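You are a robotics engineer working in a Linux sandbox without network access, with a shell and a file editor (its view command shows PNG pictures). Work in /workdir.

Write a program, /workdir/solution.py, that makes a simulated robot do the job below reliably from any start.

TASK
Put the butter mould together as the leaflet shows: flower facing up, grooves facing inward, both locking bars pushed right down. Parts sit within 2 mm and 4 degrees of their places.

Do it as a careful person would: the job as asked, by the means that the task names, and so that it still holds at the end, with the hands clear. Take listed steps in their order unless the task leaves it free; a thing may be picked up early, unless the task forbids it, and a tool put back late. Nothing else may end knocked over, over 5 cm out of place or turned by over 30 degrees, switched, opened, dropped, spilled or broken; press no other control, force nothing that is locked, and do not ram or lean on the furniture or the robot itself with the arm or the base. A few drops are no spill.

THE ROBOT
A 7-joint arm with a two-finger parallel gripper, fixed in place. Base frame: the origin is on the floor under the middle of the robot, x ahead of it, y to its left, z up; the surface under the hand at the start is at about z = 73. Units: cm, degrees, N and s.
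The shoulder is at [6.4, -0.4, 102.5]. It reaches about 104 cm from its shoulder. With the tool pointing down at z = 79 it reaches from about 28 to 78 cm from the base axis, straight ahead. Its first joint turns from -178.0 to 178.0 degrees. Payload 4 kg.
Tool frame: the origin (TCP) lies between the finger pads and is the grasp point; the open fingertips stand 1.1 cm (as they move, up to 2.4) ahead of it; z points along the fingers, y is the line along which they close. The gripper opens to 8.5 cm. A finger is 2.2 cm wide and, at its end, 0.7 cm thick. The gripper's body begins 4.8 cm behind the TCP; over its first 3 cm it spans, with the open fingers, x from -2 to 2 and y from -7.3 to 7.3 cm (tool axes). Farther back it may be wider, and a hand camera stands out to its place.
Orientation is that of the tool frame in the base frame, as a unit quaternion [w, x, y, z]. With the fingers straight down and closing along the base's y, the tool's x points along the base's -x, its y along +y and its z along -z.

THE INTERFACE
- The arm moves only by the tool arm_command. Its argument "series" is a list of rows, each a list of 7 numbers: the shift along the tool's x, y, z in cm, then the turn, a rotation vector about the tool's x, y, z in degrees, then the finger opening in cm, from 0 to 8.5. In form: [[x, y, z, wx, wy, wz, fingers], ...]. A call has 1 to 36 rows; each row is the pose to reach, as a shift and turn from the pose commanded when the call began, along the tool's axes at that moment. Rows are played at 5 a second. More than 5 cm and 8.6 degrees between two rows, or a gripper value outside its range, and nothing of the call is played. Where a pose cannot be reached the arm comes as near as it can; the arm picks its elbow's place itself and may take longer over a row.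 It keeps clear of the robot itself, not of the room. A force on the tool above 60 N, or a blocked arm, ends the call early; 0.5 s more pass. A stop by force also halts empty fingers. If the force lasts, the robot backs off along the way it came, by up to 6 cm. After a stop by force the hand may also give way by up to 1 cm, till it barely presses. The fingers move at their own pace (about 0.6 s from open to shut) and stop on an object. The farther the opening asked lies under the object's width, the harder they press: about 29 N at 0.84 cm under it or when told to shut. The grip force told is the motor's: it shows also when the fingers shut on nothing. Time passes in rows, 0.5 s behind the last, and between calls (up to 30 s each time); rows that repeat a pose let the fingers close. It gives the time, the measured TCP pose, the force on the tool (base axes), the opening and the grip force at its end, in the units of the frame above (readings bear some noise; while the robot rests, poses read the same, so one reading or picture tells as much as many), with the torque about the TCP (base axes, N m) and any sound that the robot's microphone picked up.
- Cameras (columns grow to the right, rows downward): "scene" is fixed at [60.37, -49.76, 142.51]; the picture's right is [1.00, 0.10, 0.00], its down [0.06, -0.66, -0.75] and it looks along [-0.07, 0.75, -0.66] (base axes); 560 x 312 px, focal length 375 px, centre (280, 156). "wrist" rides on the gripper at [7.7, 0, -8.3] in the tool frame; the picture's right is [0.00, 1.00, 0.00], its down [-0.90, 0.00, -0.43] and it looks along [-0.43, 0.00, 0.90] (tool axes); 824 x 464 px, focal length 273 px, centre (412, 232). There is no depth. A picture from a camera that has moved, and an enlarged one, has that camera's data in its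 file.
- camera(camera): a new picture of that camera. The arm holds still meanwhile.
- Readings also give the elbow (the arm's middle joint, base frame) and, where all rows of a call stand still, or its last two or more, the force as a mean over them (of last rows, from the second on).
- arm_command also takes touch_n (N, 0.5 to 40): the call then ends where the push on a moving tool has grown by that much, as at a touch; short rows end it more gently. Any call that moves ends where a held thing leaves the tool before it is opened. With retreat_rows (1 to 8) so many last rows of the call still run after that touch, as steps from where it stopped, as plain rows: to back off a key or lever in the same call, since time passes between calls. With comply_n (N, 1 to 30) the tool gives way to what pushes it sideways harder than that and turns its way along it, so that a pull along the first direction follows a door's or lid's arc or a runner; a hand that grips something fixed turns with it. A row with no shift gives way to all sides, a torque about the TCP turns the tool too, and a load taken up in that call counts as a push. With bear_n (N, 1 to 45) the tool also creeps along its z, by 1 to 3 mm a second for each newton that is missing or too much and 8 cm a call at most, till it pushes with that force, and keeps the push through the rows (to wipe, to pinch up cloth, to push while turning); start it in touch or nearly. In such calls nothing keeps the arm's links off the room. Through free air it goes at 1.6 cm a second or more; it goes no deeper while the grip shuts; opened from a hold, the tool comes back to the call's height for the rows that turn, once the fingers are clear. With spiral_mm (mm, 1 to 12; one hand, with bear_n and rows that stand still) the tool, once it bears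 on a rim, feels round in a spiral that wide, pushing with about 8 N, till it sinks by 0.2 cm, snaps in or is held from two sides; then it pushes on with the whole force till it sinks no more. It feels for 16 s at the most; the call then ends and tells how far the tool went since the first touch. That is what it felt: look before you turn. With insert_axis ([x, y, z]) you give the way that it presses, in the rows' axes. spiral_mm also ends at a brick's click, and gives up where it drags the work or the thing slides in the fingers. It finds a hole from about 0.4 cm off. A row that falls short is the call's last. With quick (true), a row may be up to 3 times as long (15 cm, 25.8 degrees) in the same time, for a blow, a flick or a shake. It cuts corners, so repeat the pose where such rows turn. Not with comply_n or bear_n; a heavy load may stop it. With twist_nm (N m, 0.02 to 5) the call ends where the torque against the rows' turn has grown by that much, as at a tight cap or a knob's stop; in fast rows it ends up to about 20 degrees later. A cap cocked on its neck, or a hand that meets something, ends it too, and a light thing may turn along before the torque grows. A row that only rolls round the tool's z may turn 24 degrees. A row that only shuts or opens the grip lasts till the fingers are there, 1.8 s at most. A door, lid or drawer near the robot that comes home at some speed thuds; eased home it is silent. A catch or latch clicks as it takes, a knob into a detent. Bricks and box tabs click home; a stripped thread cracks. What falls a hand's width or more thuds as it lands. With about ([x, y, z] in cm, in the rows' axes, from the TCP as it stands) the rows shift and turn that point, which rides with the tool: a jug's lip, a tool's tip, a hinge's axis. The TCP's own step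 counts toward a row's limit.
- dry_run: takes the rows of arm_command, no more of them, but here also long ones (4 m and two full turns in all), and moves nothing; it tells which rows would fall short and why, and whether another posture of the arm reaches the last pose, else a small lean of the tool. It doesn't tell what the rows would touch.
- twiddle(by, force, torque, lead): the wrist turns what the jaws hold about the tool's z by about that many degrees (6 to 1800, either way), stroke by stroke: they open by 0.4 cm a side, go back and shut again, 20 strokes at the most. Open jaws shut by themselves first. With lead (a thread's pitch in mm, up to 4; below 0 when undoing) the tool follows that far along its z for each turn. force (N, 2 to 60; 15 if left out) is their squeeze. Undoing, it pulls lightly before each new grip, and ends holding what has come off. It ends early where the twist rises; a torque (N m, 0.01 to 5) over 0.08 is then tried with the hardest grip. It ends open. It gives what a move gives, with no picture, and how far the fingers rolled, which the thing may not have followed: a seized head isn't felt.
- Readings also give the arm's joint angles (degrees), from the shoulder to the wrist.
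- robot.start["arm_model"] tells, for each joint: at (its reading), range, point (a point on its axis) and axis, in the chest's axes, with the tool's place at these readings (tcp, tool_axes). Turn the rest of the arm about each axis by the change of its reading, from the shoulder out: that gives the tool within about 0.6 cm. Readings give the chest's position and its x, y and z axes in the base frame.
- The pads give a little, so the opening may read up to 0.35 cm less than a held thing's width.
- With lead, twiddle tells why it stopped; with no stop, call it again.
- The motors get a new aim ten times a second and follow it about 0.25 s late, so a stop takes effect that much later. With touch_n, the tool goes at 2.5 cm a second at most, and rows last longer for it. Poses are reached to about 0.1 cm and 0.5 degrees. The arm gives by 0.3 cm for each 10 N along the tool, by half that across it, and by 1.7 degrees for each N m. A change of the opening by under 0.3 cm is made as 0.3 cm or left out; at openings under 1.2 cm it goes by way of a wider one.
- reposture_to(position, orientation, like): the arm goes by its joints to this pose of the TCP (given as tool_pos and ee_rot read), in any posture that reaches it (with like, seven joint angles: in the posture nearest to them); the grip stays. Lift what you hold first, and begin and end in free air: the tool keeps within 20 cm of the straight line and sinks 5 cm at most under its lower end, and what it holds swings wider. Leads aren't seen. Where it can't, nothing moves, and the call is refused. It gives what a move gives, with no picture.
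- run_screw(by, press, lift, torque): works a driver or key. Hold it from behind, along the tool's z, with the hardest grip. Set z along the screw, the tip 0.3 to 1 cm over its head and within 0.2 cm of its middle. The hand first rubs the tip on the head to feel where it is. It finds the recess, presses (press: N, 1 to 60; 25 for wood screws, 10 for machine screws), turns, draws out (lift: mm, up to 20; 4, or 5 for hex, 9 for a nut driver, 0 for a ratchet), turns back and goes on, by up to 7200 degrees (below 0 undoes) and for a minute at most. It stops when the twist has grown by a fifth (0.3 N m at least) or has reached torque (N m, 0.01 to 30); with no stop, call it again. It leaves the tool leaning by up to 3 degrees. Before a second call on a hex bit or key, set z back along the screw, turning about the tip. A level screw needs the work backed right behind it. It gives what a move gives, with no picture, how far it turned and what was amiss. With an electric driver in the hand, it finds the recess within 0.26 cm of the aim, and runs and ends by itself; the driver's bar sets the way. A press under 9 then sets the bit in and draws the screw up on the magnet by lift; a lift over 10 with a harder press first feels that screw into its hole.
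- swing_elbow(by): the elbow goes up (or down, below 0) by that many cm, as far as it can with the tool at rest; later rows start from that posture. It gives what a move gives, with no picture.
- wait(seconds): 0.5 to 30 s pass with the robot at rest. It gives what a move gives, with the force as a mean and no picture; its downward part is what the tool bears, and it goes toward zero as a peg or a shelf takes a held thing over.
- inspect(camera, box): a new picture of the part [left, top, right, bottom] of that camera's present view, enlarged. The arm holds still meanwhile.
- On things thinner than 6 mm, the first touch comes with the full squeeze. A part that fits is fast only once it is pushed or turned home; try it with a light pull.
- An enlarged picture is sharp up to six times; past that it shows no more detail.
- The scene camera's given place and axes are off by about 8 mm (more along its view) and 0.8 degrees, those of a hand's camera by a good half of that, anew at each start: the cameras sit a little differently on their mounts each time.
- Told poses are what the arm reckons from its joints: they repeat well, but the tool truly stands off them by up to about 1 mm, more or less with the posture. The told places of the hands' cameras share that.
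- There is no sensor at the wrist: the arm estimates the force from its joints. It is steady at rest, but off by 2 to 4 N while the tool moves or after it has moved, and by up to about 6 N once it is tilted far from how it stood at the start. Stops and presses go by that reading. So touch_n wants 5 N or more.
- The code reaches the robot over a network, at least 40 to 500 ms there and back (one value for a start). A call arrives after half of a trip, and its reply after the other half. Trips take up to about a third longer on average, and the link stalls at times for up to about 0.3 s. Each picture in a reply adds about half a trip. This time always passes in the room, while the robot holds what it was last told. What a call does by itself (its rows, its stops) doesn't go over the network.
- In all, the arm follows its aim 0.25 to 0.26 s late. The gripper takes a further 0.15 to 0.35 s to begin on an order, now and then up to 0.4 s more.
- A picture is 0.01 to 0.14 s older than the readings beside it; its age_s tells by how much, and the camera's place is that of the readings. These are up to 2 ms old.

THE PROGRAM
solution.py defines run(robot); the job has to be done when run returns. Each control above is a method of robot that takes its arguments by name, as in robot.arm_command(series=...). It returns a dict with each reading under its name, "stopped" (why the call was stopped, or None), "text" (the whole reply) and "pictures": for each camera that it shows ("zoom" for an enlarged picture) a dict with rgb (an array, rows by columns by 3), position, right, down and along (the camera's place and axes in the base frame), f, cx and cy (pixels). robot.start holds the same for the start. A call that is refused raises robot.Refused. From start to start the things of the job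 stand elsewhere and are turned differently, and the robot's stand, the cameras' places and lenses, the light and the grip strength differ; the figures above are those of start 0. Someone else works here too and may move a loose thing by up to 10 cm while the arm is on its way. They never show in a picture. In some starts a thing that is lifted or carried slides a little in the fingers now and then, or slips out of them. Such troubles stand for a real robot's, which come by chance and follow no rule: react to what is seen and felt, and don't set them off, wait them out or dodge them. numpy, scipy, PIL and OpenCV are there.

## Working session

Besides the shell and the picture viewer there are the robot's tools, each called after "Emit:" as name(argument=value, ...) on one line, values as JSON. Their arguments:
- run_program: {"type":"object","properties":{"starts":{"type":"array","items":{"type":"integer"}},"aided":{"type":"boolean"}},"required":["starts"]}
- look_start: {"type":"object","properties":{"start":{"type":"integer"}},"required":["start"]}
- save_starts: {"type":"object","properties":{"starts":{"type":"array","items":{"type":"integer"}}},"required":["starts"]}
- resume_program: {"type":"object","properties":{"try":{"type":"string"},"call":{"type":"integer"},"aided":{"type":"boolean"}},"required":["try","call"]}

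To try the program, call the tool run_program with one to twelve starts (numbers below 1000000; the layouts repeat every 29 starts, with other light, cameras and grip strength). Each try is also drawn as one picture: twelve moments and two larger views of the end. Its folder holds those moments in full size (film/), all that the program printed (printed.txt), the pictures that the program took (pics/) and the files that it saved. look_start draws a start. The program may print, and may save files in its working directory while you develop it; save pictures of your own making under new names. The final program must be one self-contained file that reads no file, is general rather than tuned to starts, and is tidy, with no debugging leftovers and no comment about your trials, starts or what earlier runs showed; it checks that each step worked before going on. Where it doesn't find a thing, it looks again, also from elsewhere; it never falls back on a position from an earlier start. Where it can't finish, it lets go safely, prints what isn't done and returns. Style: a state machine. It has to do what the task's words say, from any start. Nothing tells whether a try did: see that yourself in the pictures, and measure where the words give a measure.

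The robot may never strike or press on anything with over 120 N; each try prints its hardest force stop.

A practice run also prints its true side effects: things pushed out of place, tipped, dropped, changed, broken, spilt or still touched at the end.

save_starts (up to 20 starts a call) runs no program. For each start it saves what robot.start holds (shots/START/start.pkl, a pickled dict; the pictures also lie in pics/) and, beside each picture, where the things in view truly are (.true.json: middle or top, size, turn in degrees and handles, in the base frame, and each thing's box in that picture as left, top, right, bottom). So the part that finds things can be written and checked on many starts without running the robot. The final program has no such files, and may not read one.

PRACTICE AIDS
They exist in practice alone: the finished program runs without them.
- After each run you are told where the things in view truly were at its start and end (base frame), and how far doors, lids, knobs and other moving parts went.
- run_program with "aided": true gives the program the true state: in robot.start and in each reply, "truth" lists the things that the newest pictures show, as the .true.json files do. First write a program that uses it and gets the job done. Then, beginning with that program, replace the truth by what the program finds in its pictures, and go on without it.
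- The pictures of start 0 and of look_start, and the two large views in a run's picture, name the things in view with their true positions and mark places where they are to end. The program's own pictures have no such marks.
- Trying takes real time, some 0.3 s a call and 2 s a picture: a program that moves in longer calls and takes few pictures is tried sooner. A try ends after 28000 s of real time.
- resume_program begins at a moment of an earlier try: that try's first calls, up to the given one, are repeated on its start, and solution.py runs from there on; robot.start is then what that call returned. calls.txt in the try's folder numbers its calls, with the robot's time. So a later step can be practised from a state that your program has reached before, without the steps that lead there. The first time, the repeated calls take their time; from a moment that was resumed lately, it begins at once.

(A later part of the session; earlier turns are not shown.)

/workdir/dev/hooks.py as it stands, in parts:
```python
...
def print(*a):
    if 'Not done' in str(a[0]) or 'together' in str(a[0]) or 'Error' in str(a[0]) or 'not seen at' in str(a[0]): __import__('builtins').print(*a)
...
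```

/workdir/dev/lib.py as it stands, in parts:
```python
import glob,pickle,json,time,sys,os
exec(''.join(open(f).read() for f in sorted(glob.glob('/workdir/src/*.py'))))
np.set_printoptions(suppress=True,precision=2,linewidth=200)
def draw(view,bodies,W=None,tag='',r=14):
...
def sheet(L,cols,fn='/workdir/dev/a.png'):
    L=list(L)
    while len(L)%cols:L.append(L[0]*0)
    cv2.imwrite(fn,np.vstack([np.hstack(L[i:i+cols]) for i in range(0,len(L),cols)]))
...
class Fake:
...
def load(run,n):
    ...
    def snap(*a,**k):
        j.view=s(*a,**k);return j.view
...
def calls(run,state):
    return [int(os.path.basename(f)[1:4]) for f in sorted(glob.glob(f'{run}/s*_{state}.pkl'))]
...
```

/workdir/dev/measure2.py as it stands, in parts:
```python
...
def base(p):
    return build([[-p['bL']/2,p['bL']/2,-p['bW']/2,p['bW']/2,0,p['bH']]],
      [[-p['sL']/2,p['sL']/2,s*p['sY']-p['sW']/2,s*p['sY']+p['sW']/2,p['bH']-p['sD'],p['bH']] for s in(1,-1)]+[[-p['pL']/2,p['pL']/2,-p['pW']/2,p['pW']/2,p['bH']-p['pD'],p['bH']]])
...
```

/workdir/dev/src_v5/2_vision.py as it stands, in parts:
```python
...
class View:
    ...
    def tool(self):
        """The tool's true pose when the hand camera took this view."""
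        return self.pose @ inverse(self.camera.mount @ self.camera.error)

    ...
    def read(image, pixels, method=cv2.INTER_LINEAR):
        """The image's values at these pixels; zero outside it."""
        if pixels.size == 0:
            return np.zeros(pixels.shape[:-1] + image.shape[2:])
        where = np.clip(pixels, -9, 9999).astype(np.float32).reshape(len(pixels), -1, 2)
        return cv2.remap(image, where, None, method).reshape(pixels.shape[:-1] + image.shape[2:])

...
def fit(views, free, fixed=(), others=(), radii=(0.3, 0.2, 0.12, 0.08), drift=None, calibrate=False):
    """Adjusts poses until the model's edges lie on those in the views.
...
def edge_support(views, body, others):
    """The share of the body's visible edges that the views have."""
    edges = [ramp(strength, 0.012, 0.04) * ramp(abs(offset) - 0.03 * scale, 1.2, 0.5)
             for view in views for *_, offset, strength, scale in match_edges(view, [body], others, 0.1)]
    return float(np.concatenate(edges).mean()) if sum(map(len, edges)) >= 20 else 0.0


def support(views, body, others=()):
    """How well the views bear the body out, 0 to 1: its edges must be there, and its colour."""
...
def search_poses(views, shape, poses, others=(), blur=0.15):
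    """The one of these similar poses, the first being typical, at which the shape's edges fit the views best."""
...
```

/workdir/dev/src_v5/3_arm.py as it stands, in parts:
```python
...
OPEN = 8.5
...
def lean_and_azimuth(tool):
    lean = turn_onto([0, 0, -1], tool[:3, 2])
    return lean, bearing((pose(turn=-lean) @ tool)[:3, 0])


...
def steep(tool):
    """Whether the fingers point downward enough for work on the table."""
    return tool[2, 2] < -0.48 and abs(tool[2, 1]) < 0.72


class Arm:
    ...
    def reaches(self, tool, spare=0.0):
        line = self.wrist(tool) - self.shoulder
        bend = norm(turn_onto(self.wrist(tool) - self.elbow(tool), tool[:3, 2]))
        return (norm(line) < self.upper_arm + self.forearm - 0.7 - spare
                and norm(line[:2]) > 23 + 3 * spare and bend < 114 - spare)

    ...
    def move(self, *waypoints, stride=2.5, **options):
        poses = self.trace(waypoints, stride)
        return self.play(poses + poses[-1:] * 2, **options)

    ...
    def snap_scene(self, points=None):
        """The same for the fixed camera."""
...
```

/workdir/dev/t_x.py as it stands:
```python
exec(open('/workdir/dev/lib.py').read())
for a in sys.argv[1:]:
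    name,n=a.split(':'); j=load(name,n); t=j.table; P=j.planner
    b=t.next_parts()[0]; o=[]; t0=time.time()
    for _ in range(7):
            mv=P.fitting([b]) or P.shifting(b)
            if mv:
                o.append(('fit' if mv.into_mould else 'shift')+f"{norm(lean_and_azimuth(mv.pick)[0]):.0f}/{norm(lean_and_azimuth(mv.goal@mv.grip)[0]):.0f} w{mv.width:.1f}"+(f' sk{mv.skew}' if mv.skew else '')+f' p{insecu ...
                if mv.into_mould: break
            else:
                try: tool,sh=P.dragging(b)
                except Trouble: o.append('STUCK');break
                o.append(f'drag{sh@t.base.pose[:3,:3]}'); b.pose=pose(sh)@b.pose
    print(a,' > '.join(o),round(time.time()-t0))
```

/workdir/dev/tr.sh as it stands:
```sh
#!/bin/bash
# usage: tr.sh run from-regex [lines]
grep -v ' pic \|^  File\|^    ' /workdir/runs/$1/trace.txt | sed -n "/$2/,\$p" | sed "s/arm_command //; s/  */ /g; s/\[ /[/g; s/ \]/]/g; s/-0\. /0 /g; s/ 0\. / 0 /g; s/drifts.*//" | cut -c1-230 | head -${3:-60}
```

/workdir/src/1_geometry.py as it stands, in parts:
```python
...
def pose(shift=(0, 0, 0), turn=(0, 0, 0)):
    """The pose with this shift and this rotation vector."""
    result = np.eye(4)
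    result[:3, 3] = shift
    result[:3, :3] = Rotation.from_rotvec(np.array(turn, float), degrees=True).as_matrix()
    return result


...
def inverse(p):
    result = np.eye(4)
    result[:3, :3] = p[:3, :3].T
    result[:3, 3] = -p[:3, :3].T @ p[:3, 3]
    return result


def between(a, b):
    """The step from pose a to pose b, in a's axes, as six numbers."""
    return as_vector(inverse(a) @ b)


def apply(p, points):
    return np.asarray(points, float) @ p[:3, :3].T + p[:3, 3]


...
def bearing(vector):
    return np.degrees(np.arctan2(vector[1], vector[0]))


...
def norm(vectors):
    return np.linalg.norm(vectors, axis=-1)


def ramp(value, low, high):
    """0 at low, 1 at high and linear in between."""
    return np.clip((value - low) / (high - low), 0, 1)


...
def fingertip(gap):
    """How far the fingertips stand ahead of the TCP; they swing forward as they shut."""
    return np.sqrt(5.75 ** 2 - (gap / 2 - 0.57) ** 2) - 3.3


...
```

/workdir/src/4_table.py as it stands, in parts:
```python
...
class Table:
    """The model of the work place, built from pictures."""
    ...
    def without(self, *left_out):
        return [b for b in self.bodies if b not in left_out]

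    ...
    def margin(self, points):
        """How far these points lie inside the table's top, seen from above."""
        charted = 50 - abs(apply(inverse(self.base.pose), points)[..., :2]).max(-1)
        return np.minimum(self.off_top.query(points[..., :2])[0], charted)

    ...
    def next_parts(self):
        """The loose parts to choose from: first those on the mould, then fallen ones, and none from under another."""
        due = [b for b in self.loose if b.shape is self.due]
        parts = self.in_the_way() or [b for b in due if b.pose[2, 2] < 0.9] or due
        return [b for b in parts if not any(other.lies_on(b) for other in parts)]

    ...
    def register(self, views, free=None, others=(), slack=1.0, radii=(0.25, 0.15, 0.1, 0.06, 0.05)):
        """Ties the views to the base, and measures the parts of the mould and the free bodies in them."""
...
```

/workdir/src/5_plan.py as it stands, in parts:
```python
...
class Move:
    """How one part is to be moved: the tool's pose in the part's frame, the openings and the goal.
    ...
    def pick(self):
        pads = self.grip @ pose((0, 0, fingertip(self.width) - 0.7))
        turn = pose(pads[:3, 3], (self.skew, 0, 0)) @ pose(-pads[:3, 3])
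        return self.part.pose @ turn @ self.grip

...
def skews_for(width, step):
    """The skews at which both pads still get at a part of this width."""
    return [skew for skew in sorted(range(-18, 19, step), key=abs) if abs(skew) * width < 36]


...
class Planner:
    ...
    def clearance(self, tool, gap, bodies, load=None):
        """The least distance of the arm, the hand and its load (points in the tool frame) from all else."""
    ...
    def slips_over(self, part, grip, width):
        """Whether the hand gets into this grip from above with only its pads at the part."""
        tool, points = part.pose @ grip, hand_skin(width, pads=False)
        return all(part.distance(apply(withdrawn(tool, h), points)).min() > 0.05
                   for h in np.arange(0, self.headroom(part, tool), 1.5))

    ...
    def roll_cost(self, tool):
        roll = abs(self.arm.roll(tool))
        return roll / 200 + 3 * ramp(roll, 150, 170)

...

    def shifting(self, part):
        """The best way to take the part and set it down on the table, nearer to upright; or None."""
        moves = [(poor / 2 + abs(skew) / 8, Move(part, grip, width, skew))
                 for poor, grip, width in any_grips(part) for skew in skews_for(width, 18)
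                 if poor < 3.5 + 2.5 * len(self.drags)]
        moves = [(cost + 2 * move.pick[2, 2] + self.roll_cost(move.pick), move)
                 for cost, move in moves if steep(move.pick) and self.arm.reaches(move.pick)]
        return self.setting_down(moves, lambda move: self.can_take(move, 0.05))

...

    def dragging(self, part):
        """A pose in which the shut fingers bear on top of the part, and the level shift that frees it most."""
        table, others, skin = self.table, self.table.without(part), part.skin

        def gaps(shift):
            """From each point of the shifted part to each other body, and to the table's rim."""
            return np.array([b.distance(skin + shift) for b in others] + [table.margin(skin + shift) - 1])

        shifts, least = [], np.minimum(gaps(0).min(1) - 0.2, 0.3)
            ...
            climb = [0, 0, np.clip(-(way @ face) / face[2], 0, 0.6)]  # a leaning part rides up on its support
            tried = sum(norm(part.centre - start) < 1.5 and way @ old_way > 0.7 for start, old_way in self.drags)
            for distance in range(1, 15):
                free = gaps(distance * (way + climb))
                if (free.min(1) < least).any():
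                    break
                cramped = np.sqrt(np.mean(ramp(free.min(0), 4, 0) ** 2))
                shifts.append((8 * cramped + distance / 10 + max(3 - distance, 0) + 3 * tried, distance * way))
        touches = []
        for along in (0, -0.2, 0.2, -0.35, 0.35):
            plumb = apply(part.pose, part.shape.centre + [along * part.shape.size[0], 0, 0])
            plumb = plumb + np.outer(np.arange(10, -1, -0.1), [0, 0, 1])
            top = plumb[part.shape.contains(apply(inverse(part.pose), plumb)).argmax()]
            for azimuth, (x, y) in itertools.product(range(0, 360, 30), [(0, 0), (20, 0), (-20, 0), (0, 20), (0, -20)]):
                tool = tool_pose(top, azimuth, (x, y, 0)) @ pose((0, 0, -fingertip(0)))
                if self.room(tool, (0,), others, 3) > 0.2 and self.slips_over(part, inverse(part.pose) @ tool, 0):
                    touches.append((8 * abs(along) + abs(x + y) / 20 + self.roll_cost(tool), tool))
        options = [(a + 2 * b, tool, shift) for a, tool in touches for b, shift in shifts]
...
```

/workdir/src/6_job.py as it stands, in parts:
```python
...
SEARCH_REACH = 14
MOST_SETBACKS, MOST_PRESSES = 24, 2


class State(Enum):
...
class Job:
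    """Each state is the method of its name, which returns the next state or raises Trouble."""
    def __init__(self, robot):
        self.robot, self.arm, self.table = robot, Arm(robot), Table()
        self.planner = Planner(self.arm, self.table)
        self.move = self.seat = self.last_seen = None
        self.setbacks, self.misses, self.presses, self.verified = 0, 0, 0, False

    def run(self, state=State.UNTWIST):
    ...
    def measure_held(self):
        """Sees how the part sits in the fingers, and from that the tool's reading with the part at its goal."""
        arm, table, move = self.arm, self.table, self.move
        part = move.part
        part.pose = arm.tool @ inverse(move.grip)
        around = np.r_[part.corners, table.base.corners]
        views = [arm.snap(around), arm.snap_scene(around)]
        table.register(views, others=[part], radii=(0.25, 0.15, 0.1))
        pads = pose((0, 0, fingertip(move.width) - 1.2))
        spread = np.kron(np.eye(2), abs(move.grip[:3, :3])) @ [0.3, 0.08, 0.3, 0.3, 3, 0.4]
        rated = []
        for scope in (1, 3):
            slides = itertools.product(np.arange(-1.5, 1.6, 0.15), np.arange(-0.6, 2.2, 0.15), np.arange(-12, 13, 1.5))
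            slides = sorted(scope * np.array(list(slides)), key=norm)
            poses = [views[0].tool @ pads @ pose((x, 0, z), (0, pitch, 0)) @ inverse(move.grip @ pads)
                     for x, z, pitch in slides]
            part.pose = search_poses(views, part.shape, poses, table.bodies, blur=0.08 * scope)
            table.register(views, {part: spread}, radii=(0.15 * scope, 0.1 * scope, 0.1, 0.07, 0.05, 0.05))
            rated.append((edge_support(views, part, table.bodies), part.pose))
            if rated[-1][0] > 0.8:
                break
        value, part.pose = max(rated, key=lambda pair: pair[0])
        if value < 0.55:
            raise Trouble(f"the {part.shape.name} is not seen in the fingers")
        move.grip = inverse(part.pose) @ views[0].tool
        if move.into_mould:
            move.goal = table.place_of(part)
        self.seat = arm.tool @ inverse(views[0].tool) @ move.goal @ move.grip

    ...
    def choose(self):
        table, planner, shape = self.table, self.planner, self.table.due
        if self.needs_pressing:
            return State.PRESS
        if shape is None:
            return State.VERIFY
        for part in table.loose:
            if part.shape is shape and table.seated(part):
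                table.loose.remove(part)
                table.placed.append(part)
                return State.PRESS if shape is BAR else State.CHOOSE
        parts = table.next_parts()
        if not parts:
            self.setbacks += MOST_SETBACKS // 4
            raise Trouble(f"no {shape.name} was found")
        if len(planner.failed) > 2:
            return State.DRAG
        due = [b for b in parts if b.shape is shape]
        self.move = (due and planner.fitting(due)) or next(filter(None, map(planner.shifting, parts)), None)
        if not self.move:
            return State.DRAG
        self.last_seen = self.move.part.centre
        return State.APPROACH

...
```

View /workdir/runs/026_start105/film.png

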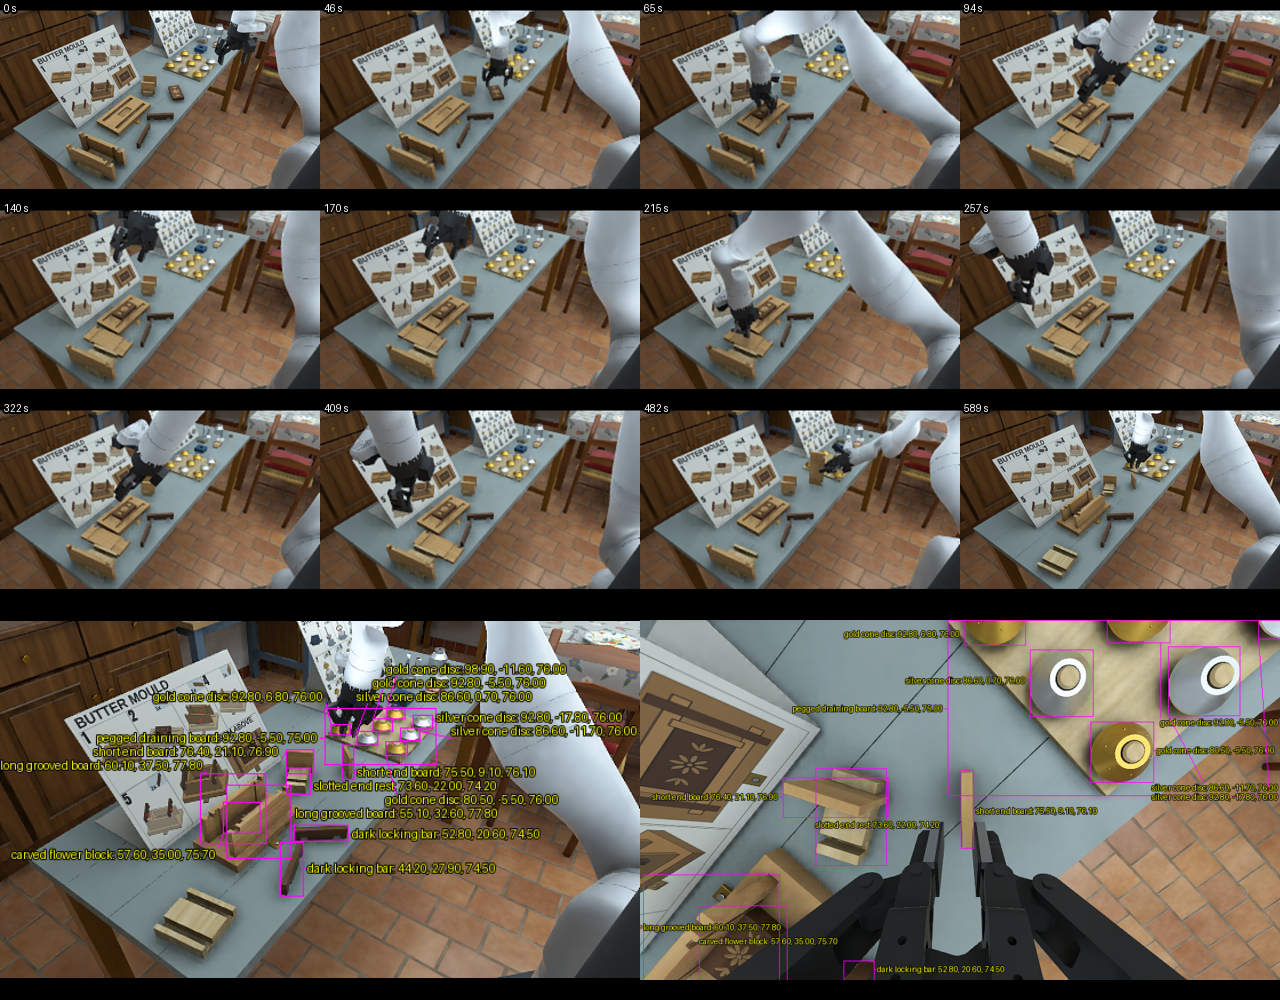

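```bash
cd /workdir && export OMP_NUM_THREADS=1 OPENBLAS_NUM_THREADS=1; grep -n "bear_n" runs/026_start105/trace.txt | sed 's/arm_command //; s/  */ /g' | cut -c1-140; ls runs/026_start105 | grep -E "choose|drag" | tr '\n' ' '; echo; bash dev/tr.sh 026_start105 "fit end board" 50
```

```text
93: #49 n=8 [ 2.95 0.52 0. 0. 0. -0. 0. ] {'bear_n': 8} -> [44.09, 42.38, 76.77] F [-0.3, -1.2, 8.6] gap 0.0 t 129.0 
109: #62 n=8 [ 2.95 0.52 0. 0. 0. -0. 0. ] {'bear_n': 8} -> [45.98, 44.65, 76.78] F [-1.9, -2.0, 8.3] gap 0.0 t 158.6 
125: #75 n=8 [-2.95 -0.52 0. 0. 0. -0. 0. ] {'bear_n': 8} -> [44.27, 42.58, 76.79] F [3.4, 2.6, 7.8] gap 0.0 t 188.4 
142: #89 n=7 [-1.97 -0.35 0. 0. 0. -0. 0. ] {'bear_n': 8} -> [43.03, 41.02, 76.77] F [2.6, 1.8, 7.7] gap 0.0 t 219.8 
159: #103 n=8 [ 2.95 0.52 0. 0. 0. -0. 0. ] {'bear_n': 8} -> [44.85, 43.27, 76.79] F [-0.9, 0.3, 7.6] gap 0.0 t 251.4 
175: #116 n=8 [ 2.95 0.52 0. 0. 0. -0. 0. ] {'bear_n': 8} -> [46.75, 45.53, 76.79] F [-3.9, -1.3, 8.3] gap 0.0 t 281.8 
192: #130 n=8 [-2.95 -0.52 0. 0. 0. -0. 0. ] {'bear_n': 8} -> [45.09, 43.55, 76.78] F [2.5, 2.6, 7.7] gap 0.0 t 313.4 
208: #143 n=8 [-2.95 -0.52 0. 0. 0. -0. 0. ] {'bear_n': 8} -> [43.16, 41.12, 76.79] F [0.5, 2.6, 7.0] gap 0.0 t 342.8 
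225: #157 n=4 [-0.94 -0.34 0. 0. 0. -0. 0. ] {'bear_n': 8} -> [42.42, 40.55, 76.79] F [1.0, 0.2, 9.1] gap 0.0 t 373.9 
241: #170 n=7 [-1.97 -0.35 0. 0. 0. -0. 0. ] {'bear_n': 8} -> [40.95, 39.0, 76.8] F [1.5, 3.1, 9.0] gap 0.0 t 403.5 
s014_choose.pkl s030_choose.pkl s045_choose.pkl s045_drag.pkl s058_choose.pkl s058_drag.pkl s071_choose.pkl s071_drag.pkl s085_choose.pkl s085_drag.pkl s098_choose.pkl s098_drag.pkl s112_choose.pkl s112_drag.pkl s125_choose.pkl s125_drag.pkl s139_choose.pkl s139_drag.pkl s152_choose.pkl s152_drag.pkl s166_choose.pkl s166_drag.pkl s179_choose.pkl s202_choose.pkl s219_choose.pkl s236_choose.pkl 
 fit end board lean 0 0 w 1.0 open 3.0 goal [-5.48 0.01 2.2 0 0. 89.43] rolls 53 5
APPROACH end board
 #237 n=21 [17.56 2.83 2.2 -0.48 0.3 -117.12 3.] -> [70.64, 22.97, 84.42] F [-0.2, -0.3, -0.9] gap 3.04 t 545.1 
 seen [0.07 -0.19 0.01 -0.41 0.14 -0.08]
GRASP end board
 #239 n=8 [0.08 0.17 4.97 -0.55 -0.14 0 3.] {'touch_n': 10} -> [70.73, 22.99, 79.4] F [1.0, 0.6, -1.1] gap 3.04 t 548.5 
 #240 n=6 [0. 0 0. 0 0. 0 0.] -> [70.73, 22.98, 79.4] F [0.9, 0.6, -1.0] gap 0.99 t 550.7 
 #241 n=7 [0. 0 -3. 0 0 0 0.] -> [70.78, 23.03, 82.49] F [1.0, 0.0, -1.5] gap 0.99 t 552.7 
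CARRY end board
 #242 n=14 [9.95 -21.24 -7.71 0.21 0.08 27.47 0.] -> [53.56, 39.01, 90.11] F [-0.1, 1.4, -1.5] gap 0.99 t 556.2 
ALIGN end board
!the end board is not seen in the fingers
RECOVER end board
 #245 n=7 [0 -0.01 -3. 0 0 0 0.] -> [53.62, 39.06, 93.08] F [1.4, 1.3, -2.4] gap 0.99 t 560.6 
CARRY end board
 #246 n=18 [-5.78 35.56 11.26 0.22 0.39 44.36 0.] -> [74.49, 9.63, 81.97] F [0.7, 1.6, 3.1] gap 0.99 t 565.3 
ALIGN end board
 held change [-1.77 0.01 -1.46 -0.54 5.45 0.01] sup [0.22, 0.79] 
 #249 n=7 [1.3 0.18 1.13 0.22 5.02 0.14 0.] {'touch_n': 12} -> [75.81, 9.54, 81.41] F [-1.8, 1.0, 10.0] gap 0.99 t 569.5 
 held change [0.03 -0.08 0.1 -0.55 8.21 -0.1] sup [0.15, 0.95] 
 #252 n=5 [-1.05 0.01 -0.1 0.64 8.18 -0.07 0.] {'touch_n': 12} -> [75.05, 9.49, 81.58] F [3.8, 0.7, 9.7] gap 0.99 t 573.3 
 held change [0.25 0.01 -0.33 -0.37 4.6 0.11] sup [0.4, 0.92] 
 #255 n=5 [-0.83 -0.09 -0.4 0.29 4.73 -0.07 0.] {'touch_n': 12} -> [74.15, 9.54, 81.75] F [1.6, -0.1, 9.8] gap 0.99 t 576.2 
 held change [0.09 -0.02 -0.48 -0.65 0.57 0.35] sup [0.0, 0.85] 
 #258 n=5 [-0.02 0.01 -0.5 0.43 0.54 0.45 0.] {'touch_n': 12} -> [73.8, 9.5, 81.77] F [1.2, 0.9, 5.5] gap 0.99 t 579.9 
 held change [0.52 -0.08 0.68 -0.36 -4.36 0.38] sup [0.77, 0.89] 
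 #261 n=5 [-0.12 -0.02 0.59 0.23 -4.3 0.68 0.] {'touch_n': 12} -> [74.07, 9.58, 81.72] F [1.8, 1.6, 10.4] gap 0.99 t 582.9 
!the end board does not come to rest over its goal
RECOVER end board
 #262 n=18 [-1.99 0.35 7.64 0 0 0 0.] {'touch_n': 6} -> [74.35, 9.73, 81.56] F [1.6, 0.8, -1.2] gap 0.99 t 584.1 stopped in row 3: the force on the tool changed by as much a 
RELEASE end board
 #263 n=6 [0. 0 0. 0 0. 0 1.8] -> [74.36, 9.73, 81.55] F [1.6, 0.8, -0.8] gap 1.76 t 586.4 
 #264 n=9 [1.28 0 -4.49 0 0 0 1.8] -> [74.44, 9.51, 86.29] F [-1.0, 2.9, -1.9] gap 1.76 t 588.8 
SEARCH end board
REPORT end board
```

```bash
cd /workdir && export OMP_NUM_THREADS=1 OPENBLAS_NUM_THREADS=1; cat dev/t_held.py; cat > dev/t_d.py <<'E'
exec(open('/workdir/dev/lib.py').read())
run=sorted(glob.glob(f'/workdir/runs/{sys.argv[1]}*'))[0]
for n in calls(run,'drag'):
    j=load(sys.argv[1],f'{n:03d}_drag'); t=j.table; b=t.next_parts()[0]
    r=inverse(t.base.pose)@b.pose
    print(n,apply(r,b.shape.centre),round(bearing(r[:3,0])),r[2,:3])
for b in t.bodies: r=inverse(t.base.pose)@b.pose; print(b.shape.name,apply(r,b.shape.centre),round(bearing(r[:3,0])))
E
python dev/t_d.py 026_start105
```

```text
exec(open('/workdir/dev/lib.py').read())
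L=[]
for a in sys.argv[1:]:
    name,m=a.split(':'); m=int(m)
    j=load(name,m); g=j.move.grip
    try: j.measure_held(); r='ok'
    except Trouble: r='NOT SEEN'
    V=j.views; p=j.move.part; t=j.table
    print(a,r,between(V[0].tool@inverse(g),p.pose),[round(edge_support([v],p,t.bodies),2) for v in V],round(edge_support(V,p,t.bodies),2),[as_vector(v.drift) for v in V],p.centre,[x['centre'] for x in j.truth if norm(np.array(x['centre'])-p.centre)<4])
    L+=[draw(v,t.without(t.leaflet)+[p],700) for v in V]
sheet(L,2)
45 [-14.41  -7.36   0.74] 96 [-0.  1.  0.]
58 [-14.67  -4.35   0.74] 96 [-0.  1.  0.]
71 [-15.    -1.41   0.74] 96 [-0.  1.  0.]
85 [-14.66  -4.3    0.74] 96 [-0.  1.  0.]
98 [-14.46  -6.28   0.73] 95 [-0.  1.  0.]
112 [-14.73  -3.29   0.75] 96 [-0.    1.    0.01]
125 [-15.05  -0.21   0.74] 96 [-0.  1.  0.]
139 [-14.84  -3.16   0.74] 96 [-0.  1.  0.]
152 [-14.53  -6.     0.73] 95 [-0.  1.  0.]
166 [-14.62  -7.18   0.73] 95 [-0.    1.    0.01]
base [-0.  -0.   1.1] 0
leaflet [ 3.96 18.04 13.57] 1
long board [-26.25  -8.48   4.42] -82
end board [17.79  0.71  3.9 ] 117
end board [23.2   3.43  3.87] 117
rest [-23.25  -8.04   1.22] 98
rest [20.46  2.05  1.26] 117
locking bar [  6.78 -13.63   1.54] 129
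long board [-14.62  -7.18   0.73] 95
locking bar [ -4.41 -14.52   1.54] 20
flower block [0.02 0.04 2.72] 0
```

```bash
cd /workdir && export OMP_NUM_THREADS=1 OPENBLAS_NUM_THREADS=1; cat >> dev/lib.py <<'E'
_reg = Table.register
def _reg2(self, views, *a, **k):
    Job.views = views; return _reg(self, views, *a, **k)
Table.register = _reg2
E
python dev/t_held.py 026_start105:243 026_start105:247 | cut -c1-400
```

```text
026_start105:243 NOT SEEN [-1.24  0.08 -1.41 -0.06  0.61  0.11] [0.74, 0.41] 0.52 [array([-0.04,  0.03,  0.04, -0.03,  0.02,  0.01]), array([ 0.02,  0.01, -0.  ,  0.01, -0.02, -0.03])] [52.53 38.18 86.21] [[53.4, 38.4, 84.7]]
026_start105:247 ok [-1.77  0.01 -1.46 -0.54  5.45  0.01] [0.22, 0.79] 0.57 [array([-0.09,  0.05,  0.09,  0.04,  0.03, -0.03]), array([-0.  ,  0.  , -0.  , -0.  , -0.01, -0.03])] [72.87  9.75 77.94] [[74.2, 9.4, 76.6]]
```

View /workdir/dev/a.png

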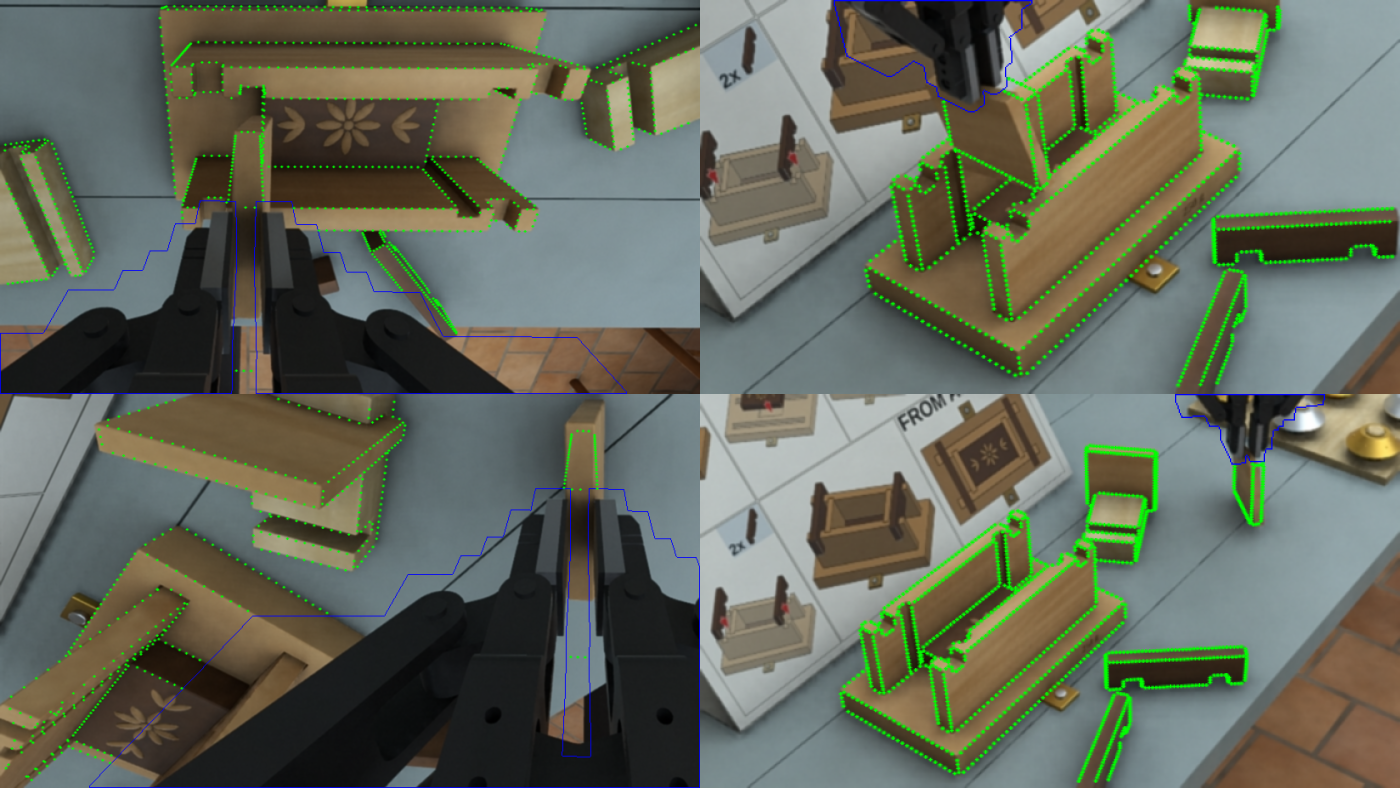

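```bash
cd /workdir && export OMP_NUM_THREADS=1 OPENBLAS_NUM_THREADS=1; cat dev/t_plan.py; cat > dev/t_h2.py <<'E'
exec(open('/workdir/dev/lib.py').read())
L=[]
for a in sys.argv[1:]:
    name,m=a.split(':'); m=int(m)
    j=load(name,m); arm,table,move=j.arm,j.table,j.move; part=move.part
    part.pose=arm.tool@inverse(move.grip)
    views=[arm.snap(),arm.snap_scene()]
    table.register(views, others=[part], radii=(0.25, 0.15, 0.1))
    pads = pose((0, 0, fingertip(move.width) - 1.2))
    spread = np.kron(np.eye(2), abs(move.grip[:3, :3])) @ [0.3, 0.08, 0.3, 0.3, 3, 0.4]
    res=[]
    for p0 in range(-75,76,15):
        t0=time.time()
        slides=sorted(itertools.product(np.arange(-3,3.1,.3),np.arange(-0.9,4.5,.3),np.arange(-6,7,3)),key=norm)
        poses=[views[0].tool@pads@pose((x,0,z),(0,p0+p,0))@inverse(move.grip@pads) for x,z,p in slides]
        part.pose=search_poses(views,part.shape,poses,table.bodies,blur=.15)
        fit(views,{part:spread},others=table.bodies,radii=(.3,.2,.1,.07))
        print(p0,between(views[0].tool@inverse(move.grip),part.pose),round(edge_support(views,part,table.bodies),2),round(support(views,part,table.bodies),2),part.centre,round(time.time()-t0,1))
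        res.append((support(views,part,table.bodies),part.pose))
    part.pose=max(res,key=lambda r:r[0])[1]
    L+=[draw(v,[part],700) for v in views]
sheet(L,2)
E
python dev/t_h2.py 026_start105:243
```

```text
exec(open('/workdir/dev/world.py').read())
for s in map(int,sys.argv[1:]):
    j=world(s);t=j.table;o=[];t0=time.time()
    while t.due:
        m=j.planner.fitting([b for b in t.loose if b.shape is t.due])
        if not m: o.append('NONE');break
        o.append(f"{m.part.shape.name[:3]}{norm(lean_and_azimuth(m.goal@m.grip)[0]):.0f}"+(f' skew{m.skew}' if m.skew else '')+('' if m.opening-m.width>1.5 else ' narrow')+(f' sh{apply(m.grip,(0,0,fingertip(m.width)))[0]:.1f}' if abs(apply(m.grip,(0,0,fingertip(m.width)))[0])>.1 else ''))
        t.loose.remove(m.part);m.part.pose=m.goal;t.placed.append(m.part)
        if m.part.shape is BAR: j.planner.pressing(m.part)
    print(s,' | '.join(o),round(time.time()-t0))
-75 [-4.11 -0.08  3.34 -0.4  77.11  0.37] 0.36 0.36 [52.72 38.18 88.54] 0.2
-60 [-6.76 -0.07  1.58 -0.31 55.13  0.31] 0.39 0.39 [50.48 35.99 87.88] 0.2
-45 [-2.5  -0.16 -3.43  0.1  41.28  0.15] 0.41 0.41 [53.24 38.51 83.41] 0.2
-30 [-1.73 -0.02 -2.18 -0.19 21.03 -0.2 ] 0.7 0.7 [53.03 38.52 85.22] 0.2
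-15 [-1.61 -0.06 -2.32 -0.43 18.83 -0.02] 0.71 0.71 [53.04 38.5  85.12] 0.2
0 [-1.22  0.07 -1.41  0.01  0.48  0.02] 0.55 0.55 [52.55 38.17 86.2 ] 0.2
15 [-0.67 -0.07 -1.87  0.14 -7.65  0.75] 0.37 0.37 [52.74 38.15 85.72] 0.2
30 [ -0.28   0.07  -2.63   0.16 -27.91  -0.05] 0.53 0.53 [52.17 37.79 84.62] 0.2
45 [  1.87  -0.21  -3.07   0.48 -47.11  -0.52] 0.51 0.51 [53.32 38.5  83.55] 0.2
60 [  2.4   -0.06  -0.24   0.81 -67.98  -0.08] 0.59 0.59 [53.18 38.55 85.43] 0.2
75 [  2.42  -0.09  -0.29   0.86 -69.22   0.06] 0.66 0.66 [53.2  38.53 85.31] 0.2
```

View /workdir/dev/a.png

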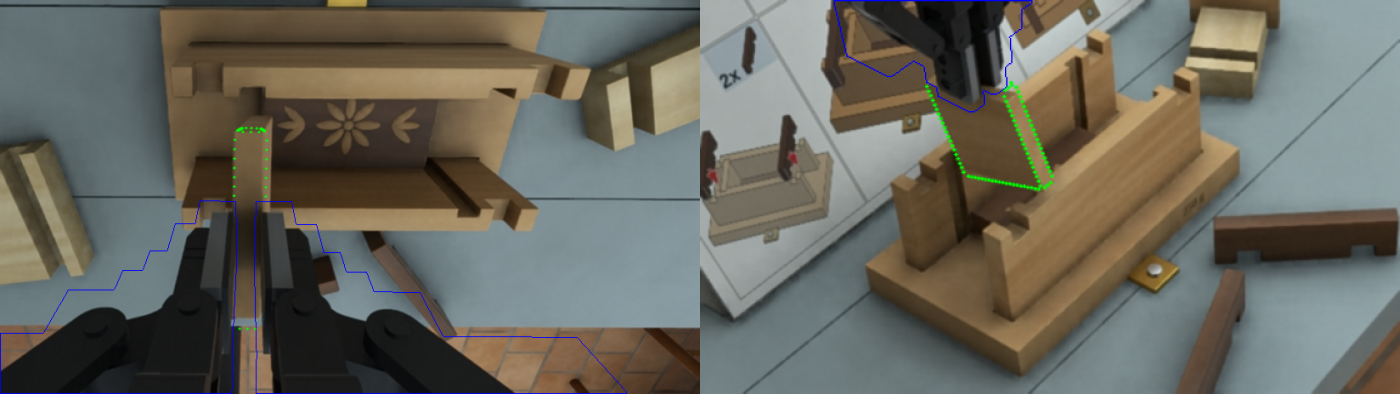

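```bash
cd /workdir && cat dev/world.py; cat dev/t_fall.py; grep -A3 "^#24[12] " runs/026_start105/texts.txt | cut -c1-300 | head -20
```

```text
exec(open('/workdir/dev/lib.py').read())
def world(s):
    f=f'/workdir/dev/w{s}.pkl'
    st=pickle.load(open(f'/workdir/shots/{s}/start.pkl','rb'))
    class R: start=st; Refused=Exception
    j=Job(R);t=j.table
    if not os.path.exists(f):
        j.orient(); pickle.dump((t.base.pose,t.leaflet.pose),open(f,'wb'))
    b,l=pickle.load(open(f,'rb'))
    th={}
    for g in glob.glob(f'/workdir/shots/{s}/pics/*.true.json'):
        for x in json.load(open(g))['things']: th[(x['name'],tuple(x['centre']))]=x
    parts=[]
    for (n,c),x in th.items():
        sh={'carved':FLOWER,'long':LONG,'short':SHORT,'dark':BAR}.get(n.split()[0])
        if sh: parts.append(Body(sh,pose((c[0],c[1],x['foot_top_z'][0]),(0,0,x['yaw']+(90 if sh in(SHORT,BAR) else 0)))))
    # correct the scene camera's error with the flower
    v=View(j.arm.scene.picture,j.arm.scene); fixed=list(parts)
    level=pose((*b[:2,3],73),(0,0,bearing(b[:3,0])))
    ray=b[:3,3]-v.pose[:3,3]; level[:3,3]=v.pose[:3,3]+ray*(73-v.pose[2,3])/ray[2]
    t.base=Body(BASE,level); t.leaflet=Body(LEAFLET,level@inverse(b)@l); t.loose=parts
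    for sh in (LONG,SHORT):
        a,c=[p for p in parts if p.shape is sh]
        t.loose.append(Body(RESTS[sh],pose((*(a.centre+c.centre)[:2]/2,73),(0,0,bearing(a.pose[:3,0])))))
    side=level if (t.leaflet.centre-t.base.centre)@level[:3,1]>0 else level@HALF_TURN
    G=np.array(list(itertools.product(range(-50,51),range(-50,51),[0])))
    t.off_top=cKDTree(apply(side,G[(G[:,0]<-30)|(G[:,0]>41)|(G[:,1]<-20)|(G[:,1]>20)])[:,:2]); j.side=side
    return j
exec(open('/workdir/dev/world.py').read())
# random fallen parts (flat, on their side, upside down, or leaning on something) near the mould: how many moves to the place?
def settle(j,shape,rng):
    t=j.table
    while True:
        st=STANCES[rng.integers(len(STANCES))][0] if rng.random()<.3 else pose(turn=(rng.choice([90,-90]),0,0)) if shape is not FLOWER else pose(turn=(rng.choice([0,0,180,90]),0,0))
        lean=pose(turn=(*rng.normal(0,1,2)*(18 if rng.random()<.4 else 0),0))
        R=pose(turn=(0,0,rng.uniform(0,360)))@lean@st
        c=apply(j.side,(rng.uniform(-22,22),rng.uniform(-16,7),0))
        b=Body(shape,pose(c-apply(R,shape.centre))@R); b.pose=raised(b.pose,73-b.skin[:,2].min())
        if t.margin(b.skin).min()<1: continue
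        d=min(o.distance(b.skin).min() for o in t.bodies)
        if -0.05<d<(0.2 if norm(as_vector(lean))>0 else 2): return b
for s in map(int,sys.argv[2:]):
    rng=np.random.default_rng(s+int(sys.argv[1]))
    j=world(s);t=j.table
    while t.due:
        shape=t.due; m=j.planner.fitting([b for b in t.loose if b.shape is shape])
        t.loose.remove(m.part); b=settle(j,shape,rng); t.loose.append(b); o=[];t0=time.time(); d0=f'{apply(inverse(j.side),b.centre).round(0)} up{b.pose[2,:3].round(1)}'
        for _ in range(7):
            mv=j.planner.fitting([b]) or j.planner.shifting(b)
            if mv:
                o.append(('fit' if mv.into_mould else 'shift')+f"{norm(lean_and_azimuth(mv.pick)[0]):.0f}/{norm(lean_and_azimuth(mv.goal@mv.grip)[0]):.0f}"+(f' sk{mv.skew}' if mv.skew else '')+f' p{insecurity(shape,mv.grip,mv.width):.1f}'); b.pose=mv.goal
                if mv.into_mould: break
            else:
                try: tool,sh=j.planner.dragging(b)
                except Trouble: o.append('STUCK');break
                o.append(f'drag{norm(sh):.0f}'); b.pose=pose(sh)@b.pose
        else: o.append('LOOP')
        print(s,shape.name[:3],d0,' > '.join(o),f'{time.time()-t0:.0f}s',flush=True)
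        t.loose.remove(b); m.part.pose=b.pose if mv and mv.into_mould else m.goal; t.placed.append(m.part)
#241 clock: 552.7
tool_pos: [70.78, 23.03, 82.49]
ee_rot: [-0.002, 0.807, 0.59, 0.001]
contact_force: [1.0, 0.0, -1.5]
--
#242 clock: 556.2
tool_pos: [53.56, 39.01, 90.11]
ee_rot: [0.0, 0.925, 0.38, -0.002]
contact_force: [-0.1, 1.4, -1.5]
```

```bash
cd /workdir && export OMP_NUM_THREADS=1 OPENBLAS_NUM_THREADS=1; nproc; rm -rf dev/src_v6; cp -r src dev/src_v6; sed -i "s#glob.glob('/workdir/src/\*.py')#glob.glob(os.environ.get('SRC','/workdir/src')+'/*.py')#" dev/lib.py; python - <<'E'
def sub(p,a,b,n=1):
    s=open(p).read(); assert s.count(a)==n,(p,a,s.count(a))
    open(p,'w').write(s.replace(a,b))
g,v,a,t,pl,j=[f'/workdir/src/{n}.py' for n in('1_geometry','2_vision','3_arm','4_table','5_plan','6_job')]
sub(j,"""        rated = []
        for scope in (1, 3):
            slides = itertools.product(np.arange(-1.5, 1.6, 0.15), np.arange(-0.6, 2.2, 0.15), np.arange(-12, 13, 1.5))
            slides = sorted(scope * np.array(list(slides)), key=norm)
            poses = [views[0].tool @ pads @ pose((x, 0, z), (0, pitch, 0)) @ inverse(move.grip @ pads)
                     for x, z, pitch in slides]
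""","""        slides = itertools.product(np.arange(-1.5, 1.6, 0.15), np.arange(-0.6, 2.2, 0.15), np.arange(-12, 13, 1.5))
        slides, rated = sorted(slides, key=norm), []
        for scope, swing in ((1, 0), (2, 0), (2, -20), (2, 20), (2, -40), (2, 40)):
            poses = [views[0].tool @ pads @ pose((scope * x, 0, scope * z), (0, swing + pitch, 0))
                     @ inverse(move.grip @ pads) for x, z, pitch in slides]
""")
sub(j,"""            rated.append((edge_support(views, part, table.bodies), part.pose))
""","""            rated.append((edge_support(views, part, table.bodies) - abs(swing) / 400, part.pose))
""")
sub(j,"MOST_SETBACKS, MOST_PRESSES = 24, 2\n","MOST_SETBACKS, MOST_PRESSES = 24, 2  # for each part\n")
sub(j,"""        self.setbacks, self.misses, self.presses, self.verified = 0, 0, 0, False
""","""        self.furthest = self.setbacks = self.misses = self.presses = 0
        self.verified = False
""")
sub(j,"""        if self.needs_pressing:
            return State.PRESS
        if shape is None:""","""        if len(table.placed) > self.furthest:
            self.furthest, self.setbacks = len(table.placed), 0
        if self.needs_pressing:
            return State.PRESS
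        if shape is None:""")
sub(pl,'''    def shifting(self, part):
        """The best way to take the part and set it down on the table, nearer to upright; or None."""
        moves = [(poor / 2 + abs(skew) / 8, Move(part, grip, width, skew))
                 for poor, grip, width in any_grips(part) for skew in skews_for(width, 18)
                 if poor < 3.5 + 2.5 * len(self.drags)]
        moves = [(cost + 2 * move.pick[2, 2] + self.roll_cost(move.pick), move)
                 for cost, move in moves if steep(move.pick) and self.arm.reaches(move.pick)]
        return self''','''    def ways_to_take(self, part):
        """Grips on the part as it lies, as (cost, move) pairs; poorer ones count too once it has been dragged."""
        moves = [(poor / 2 + abs(skew) / 8, Move(part, grip, width, skew))
                 for poor, grip, width in any_grips(part) for skew in skews_for(width, 18)
                 if poor < 3.5 + 2.5 * len(self.drags)]
        return [(cost + 2 * move.pick[2, 2] + self.roll_cost(move.pick), move)
                for cost, move in moves if steep(move.pick)]

    def shifting(self, part):
        """The best way to take the part and set it down on the table, nearer to upright; or None."""
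        moves = [(cost, move) for cost, move in self.ways_to_take(part) if self.arm.reaches(move.pick)]
        return self''')
s=open(pl).read()
i=s.index("    def dragging(self, part):"); k=s.index("        touches = []\n")
s=s[:i]+'''    def sample_picks(self, part):
        """A few unlike poses in which the hand could take the part if nothing stood near, with their openings."""
        picks = []
        for _, move in sorted(self.ways_to_take(part), key=lambda pair: pair[0]):
            unlike = all(norm(between(tool, move.pick) / np.repeat([1.5, 25], 3)) > 1 for tool, _ in picks)
            if unlike and self.slips_over(part, inverse(part.pose) @ move.pick, move.width):
                picks.append((move.pick, min(move.width + 1.6, OPEN)))
            if len(picks) == 50:
                break
        return picks

    def ways_out(self, part):
        """The level shifts that the part has room for, with their costs: least where it can then be taken."""
        table, others, skin, picks = self.table, self.table.without(part), part.skin, self.sample_picks(part)

        def gaps(shift):
            """From each point of the shifted part to each other body, and to the table's rim."""
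            return np.array([b.distance(skin + shift) for b in others] + [table.margin(skin + shift) - 1])

        def hemmed_in(shift):
            tools = ((pose(shift) @ pick, opening) for pick, opening in picks)
            return not any(self.arm.reaches(tool) and self.clearance(tool, opening, others) > 0.1
                           for tool, opening in tools)

        shifts, least = [], np.minimum(gaps(0).min(1) - 0.2, 0.3)
        face = part.pose[:3, abs(part.pose[2, :3]).argmax()]
        for angle in np.radians(np.arange(0, 360, 10)):
            way = np.array([np.cos(angle), np.sin(angle), 0])
            climb = [0, 0, np.clip(-(way @ face) / face[2], 0, 0.6)]  # a leaning part rides up on its support
            tried = sum(norm(part.centre - start) < 1.5 and way @ old_way > 0.7 for start, old_way in self.drags)
            for distance in range(1, 15):
                free = gaps(distance * (way + climb))
                if (free.min(1) < least).any():
                    break
                cramped = np.sqrt(np.mean(ramp(free.min(0), 4, 0) ** 2))
                cost = 8 * cramped + 4 * hemmed_in(distance * way) + distance / 10 + max(3 - distance, 0) + 3 * tried
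                shifts.append((cost, distance * way))
        return shifts

    def dragging(self, part):
        """A pose in which the shut fingers bear on top of the part, and the level shift that frees it most."""
        others, shifts = self.table.without(part), self.ways_out(part)
'''+s[k:]
s=s.replace("self.ways_out(part)\n        touches = []\n","self.ways_out(part), []\n").replace("others, shifts = self.table.without(part), self.ways_out(part), []","others, shifts, touches = self.table.without(part), self.ways_out(part), []")
open(pl,'w').write(s)
E
python dev/t_held.py 026_start105:243 026_start105:247 026_start105:250 026_start105:253| cut -c1-110,200-400; python dev/t_x.py 026_start105:045_choose 023_start4:076_choose
```

```text
1
026_start105:243 ok [-1.67 -0.05 -2.25 -0.23 20.38 -0.13] [0.0, 0.82] 0.71 [array([-0.04,  0.04,  0.03, -0.03,[53.4, 38.4, 84.7]]
026_start105:247 ok [-3.78  0.09 -2.83 -0.2  37.03 -0.09] [0.0, 1.0] 0.99 [array([ 0.  ,  0.07, -0.02,  0.07, 74.2, 9.4, 76.6]]
026_start105:250 ok [-0.05  0.15 -0.05 -0.54  8.18  0.02] [0.27, 0.94] 0.71 [array([ 0.15, -0.01, -0.09, -0.01[[76.2, 9.3, 76.1]]
026_start105:253 ok [ 0.25  0.01 -0.33 -0.37  4.6   0.11] [0.4, 0.92] 0.8 [array([ 0.04,  0.02, -0.01, -0.01, 76.0, 9.3, 76.3]]
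026_start105:045_choose drag[-0.26  2.99 -0.  ] > drag[-0.26  2.99 -0.  ] > drag[ 0.35 -3.98  0.  ] > drag[-0.35  3.98 -0.  ] > drag[ 0.35 -3.98  0.  ] > drag[ 0.26 -0.97  0.  ] > drag[-0.09  1.   -0.  ] 33
023_start4:076_choose drag[13.95 -1.22  0.02] > drag[-2.9  -0.78 -0.  ] > drag[2.99 0.26 0.  ] > drag[-1.64  1.15 -0.  ] > drag[ 2.99 -0.26  0.  ] > drag[ 0.26 -0.97  0.  ] > drag[-2.99 -0.26 -0.  ] 12
```

```bash
cd /workdir && export OMP_NUM_THREADS=1 OPENBLAS_NUM_THREADS=1; cat > dev/t_d2.py <<'E'
exec(open('/workdir/dev/lib.py').read())
name,n=sys.argv[1].split(':'); j=load(name,n); t=j.table; P=j.planner; b=t.next_parts()[0]; others=t.without(b)
B=t.base.pose[:3,:3]
picks=P.sample_picks(b); print(len(picks), len(P.ways_to_take(b)))
print([ (round(apply(inverse(b.pose),p[:3,3])[0],1), round(norm(lean_and_azimuth(p)[0])),round(o,1)) for p,o in picks][:50:2])
print([(o.shape.name,round(o.distance(b.skin).min(),2)) for o in others], t.margin(b.skin).min())
for c,s in sorted(P.ways_out(b),key=lambda x:x[0])[:14]: print(round(c,2),s@B, round(max(P.clearance(pose(s)@p,o,others) for p,o in picks),2))
ax=b.pose[:3,0]*[1,1,0]
for d in range(-8,14,2):
    s=d*ax; print(d,s@B,[(o.shape.name,round(o.distance(b.skin+s).min(),2)) for o in others if o.distance(b.skin+s).min()<.6],round(t.margin(b.skin+s).min(),1), round(max(P.clearance(pose(s)@p,o,others) for p,o in picks),2))
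E
python dev/t_d2.py 026_start105:045_choose | sed 's/np.float64//g'
```

```text
22 146
[((0.0), 0, 8.5), ((-2.9), 0, 8.5), ((-0.8), 30, 8.5), ((1.6), 30, 8.5), ((-3.7), 30, 8.5), ((-2.1), 45, 8.5), ((-2.9), 0, 8.5), ((-0.8), 30, 8.5), ((1.6), 30, 8.5), ((-3.7), 30, 8.5), ((-2.1), 45, 8.5)]
[('base', (0.34)), ('leaflet', (8.13)), ('long board', (7.21)), ('end board', (27.58)), ('end board', (33.27)), ('rest', (0.26)), ('rest', (26.72)), ('locking bar', (13.31)), ('locking bar', (0.07)), ('flower block', (6.4))] 3.3448555432123768
8.0 [-0.26  2.99 -0.  ] -0.68
8.08 [-0.35  3.98 -0.  ] -0.59
8.13 [-0.43  4.98 -0.01] -0.51
8.21 [-0.52  5.98 -0.01] -0.49
8.38 [-0.61  6.97 -0.01] -0.43
8.92 [-0.17  1.99 -0.  ] -0.76
9.45 [ 0.17 -1.99  0.  ] -0.47
9.85 [ 0.09  1.   -0.  ] -0.8
9.86 [-0.09  1.   -0.  ] -0.85
9.89 [-0.26  0.97 -0.  ] -0.99
10.1 [ 0.26 -0.97  0.  ] -0.8
10.11 [ 0.09 -1.    0.  ] -0.84
10.13 [-0.09 -1.    0.  ] -0.86
-8 [ 0.79 -7.96  0.01] [('base', (0.32)), ('rest', (0.25)), ('locking bar', (0.12))] 0.1 0.2
-6 [ 0.59 -5.97  0.01] [('base', (0.37)), ('rest', (0.27)), ('locking bar', (0.16))] 0.1 0.23
-4 [ 0.4  -3.98  0.  ] [('base', (0.33)), ('rest', (0.26)), ('locking bar', (0.09))] 0.1 0.37
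-2 [ 0.2  -1.99  0.  ] [('base', (0.38)), ('rest', (0.28)), ('locking bar', (0.18))] 1.4 -0.47
0 [0. 0. 0.] [('base', (0.34)), ('rest', (0.26)), ('locking bar', (0.07))] 3.3 -0.88
2 [-0.2   1.99 -0.  ] [('base', (0.36)), ('rest', (0.25))] 5.3 -0.74
4 [-0.4   3.98 -0.  ] [('base', (0.35)), ('rest', (0.27))] 7.3 -0.54
6 [-0.59  5.97 -0.01] [('base', (0.33)), ('rest', (0.32))] 9.3 -0.45
8 [-0.79  7.96 -0.01] [('base', (0.36)), ('leaflet', (0.18)), ('rest', (0.41))] 9.1 -0.26
10 [-0.99  9.95 -0.01] [('base', (0.33)), ('leaflet', (-1.14)), ('rest', (0.5))] 7.1 -0.26
12 [-1.19 11.94 -0.01] [('base', (0.52)), ('leaflet', (-2.44)), ('rest', (0.58))] 5.1 0.03
```

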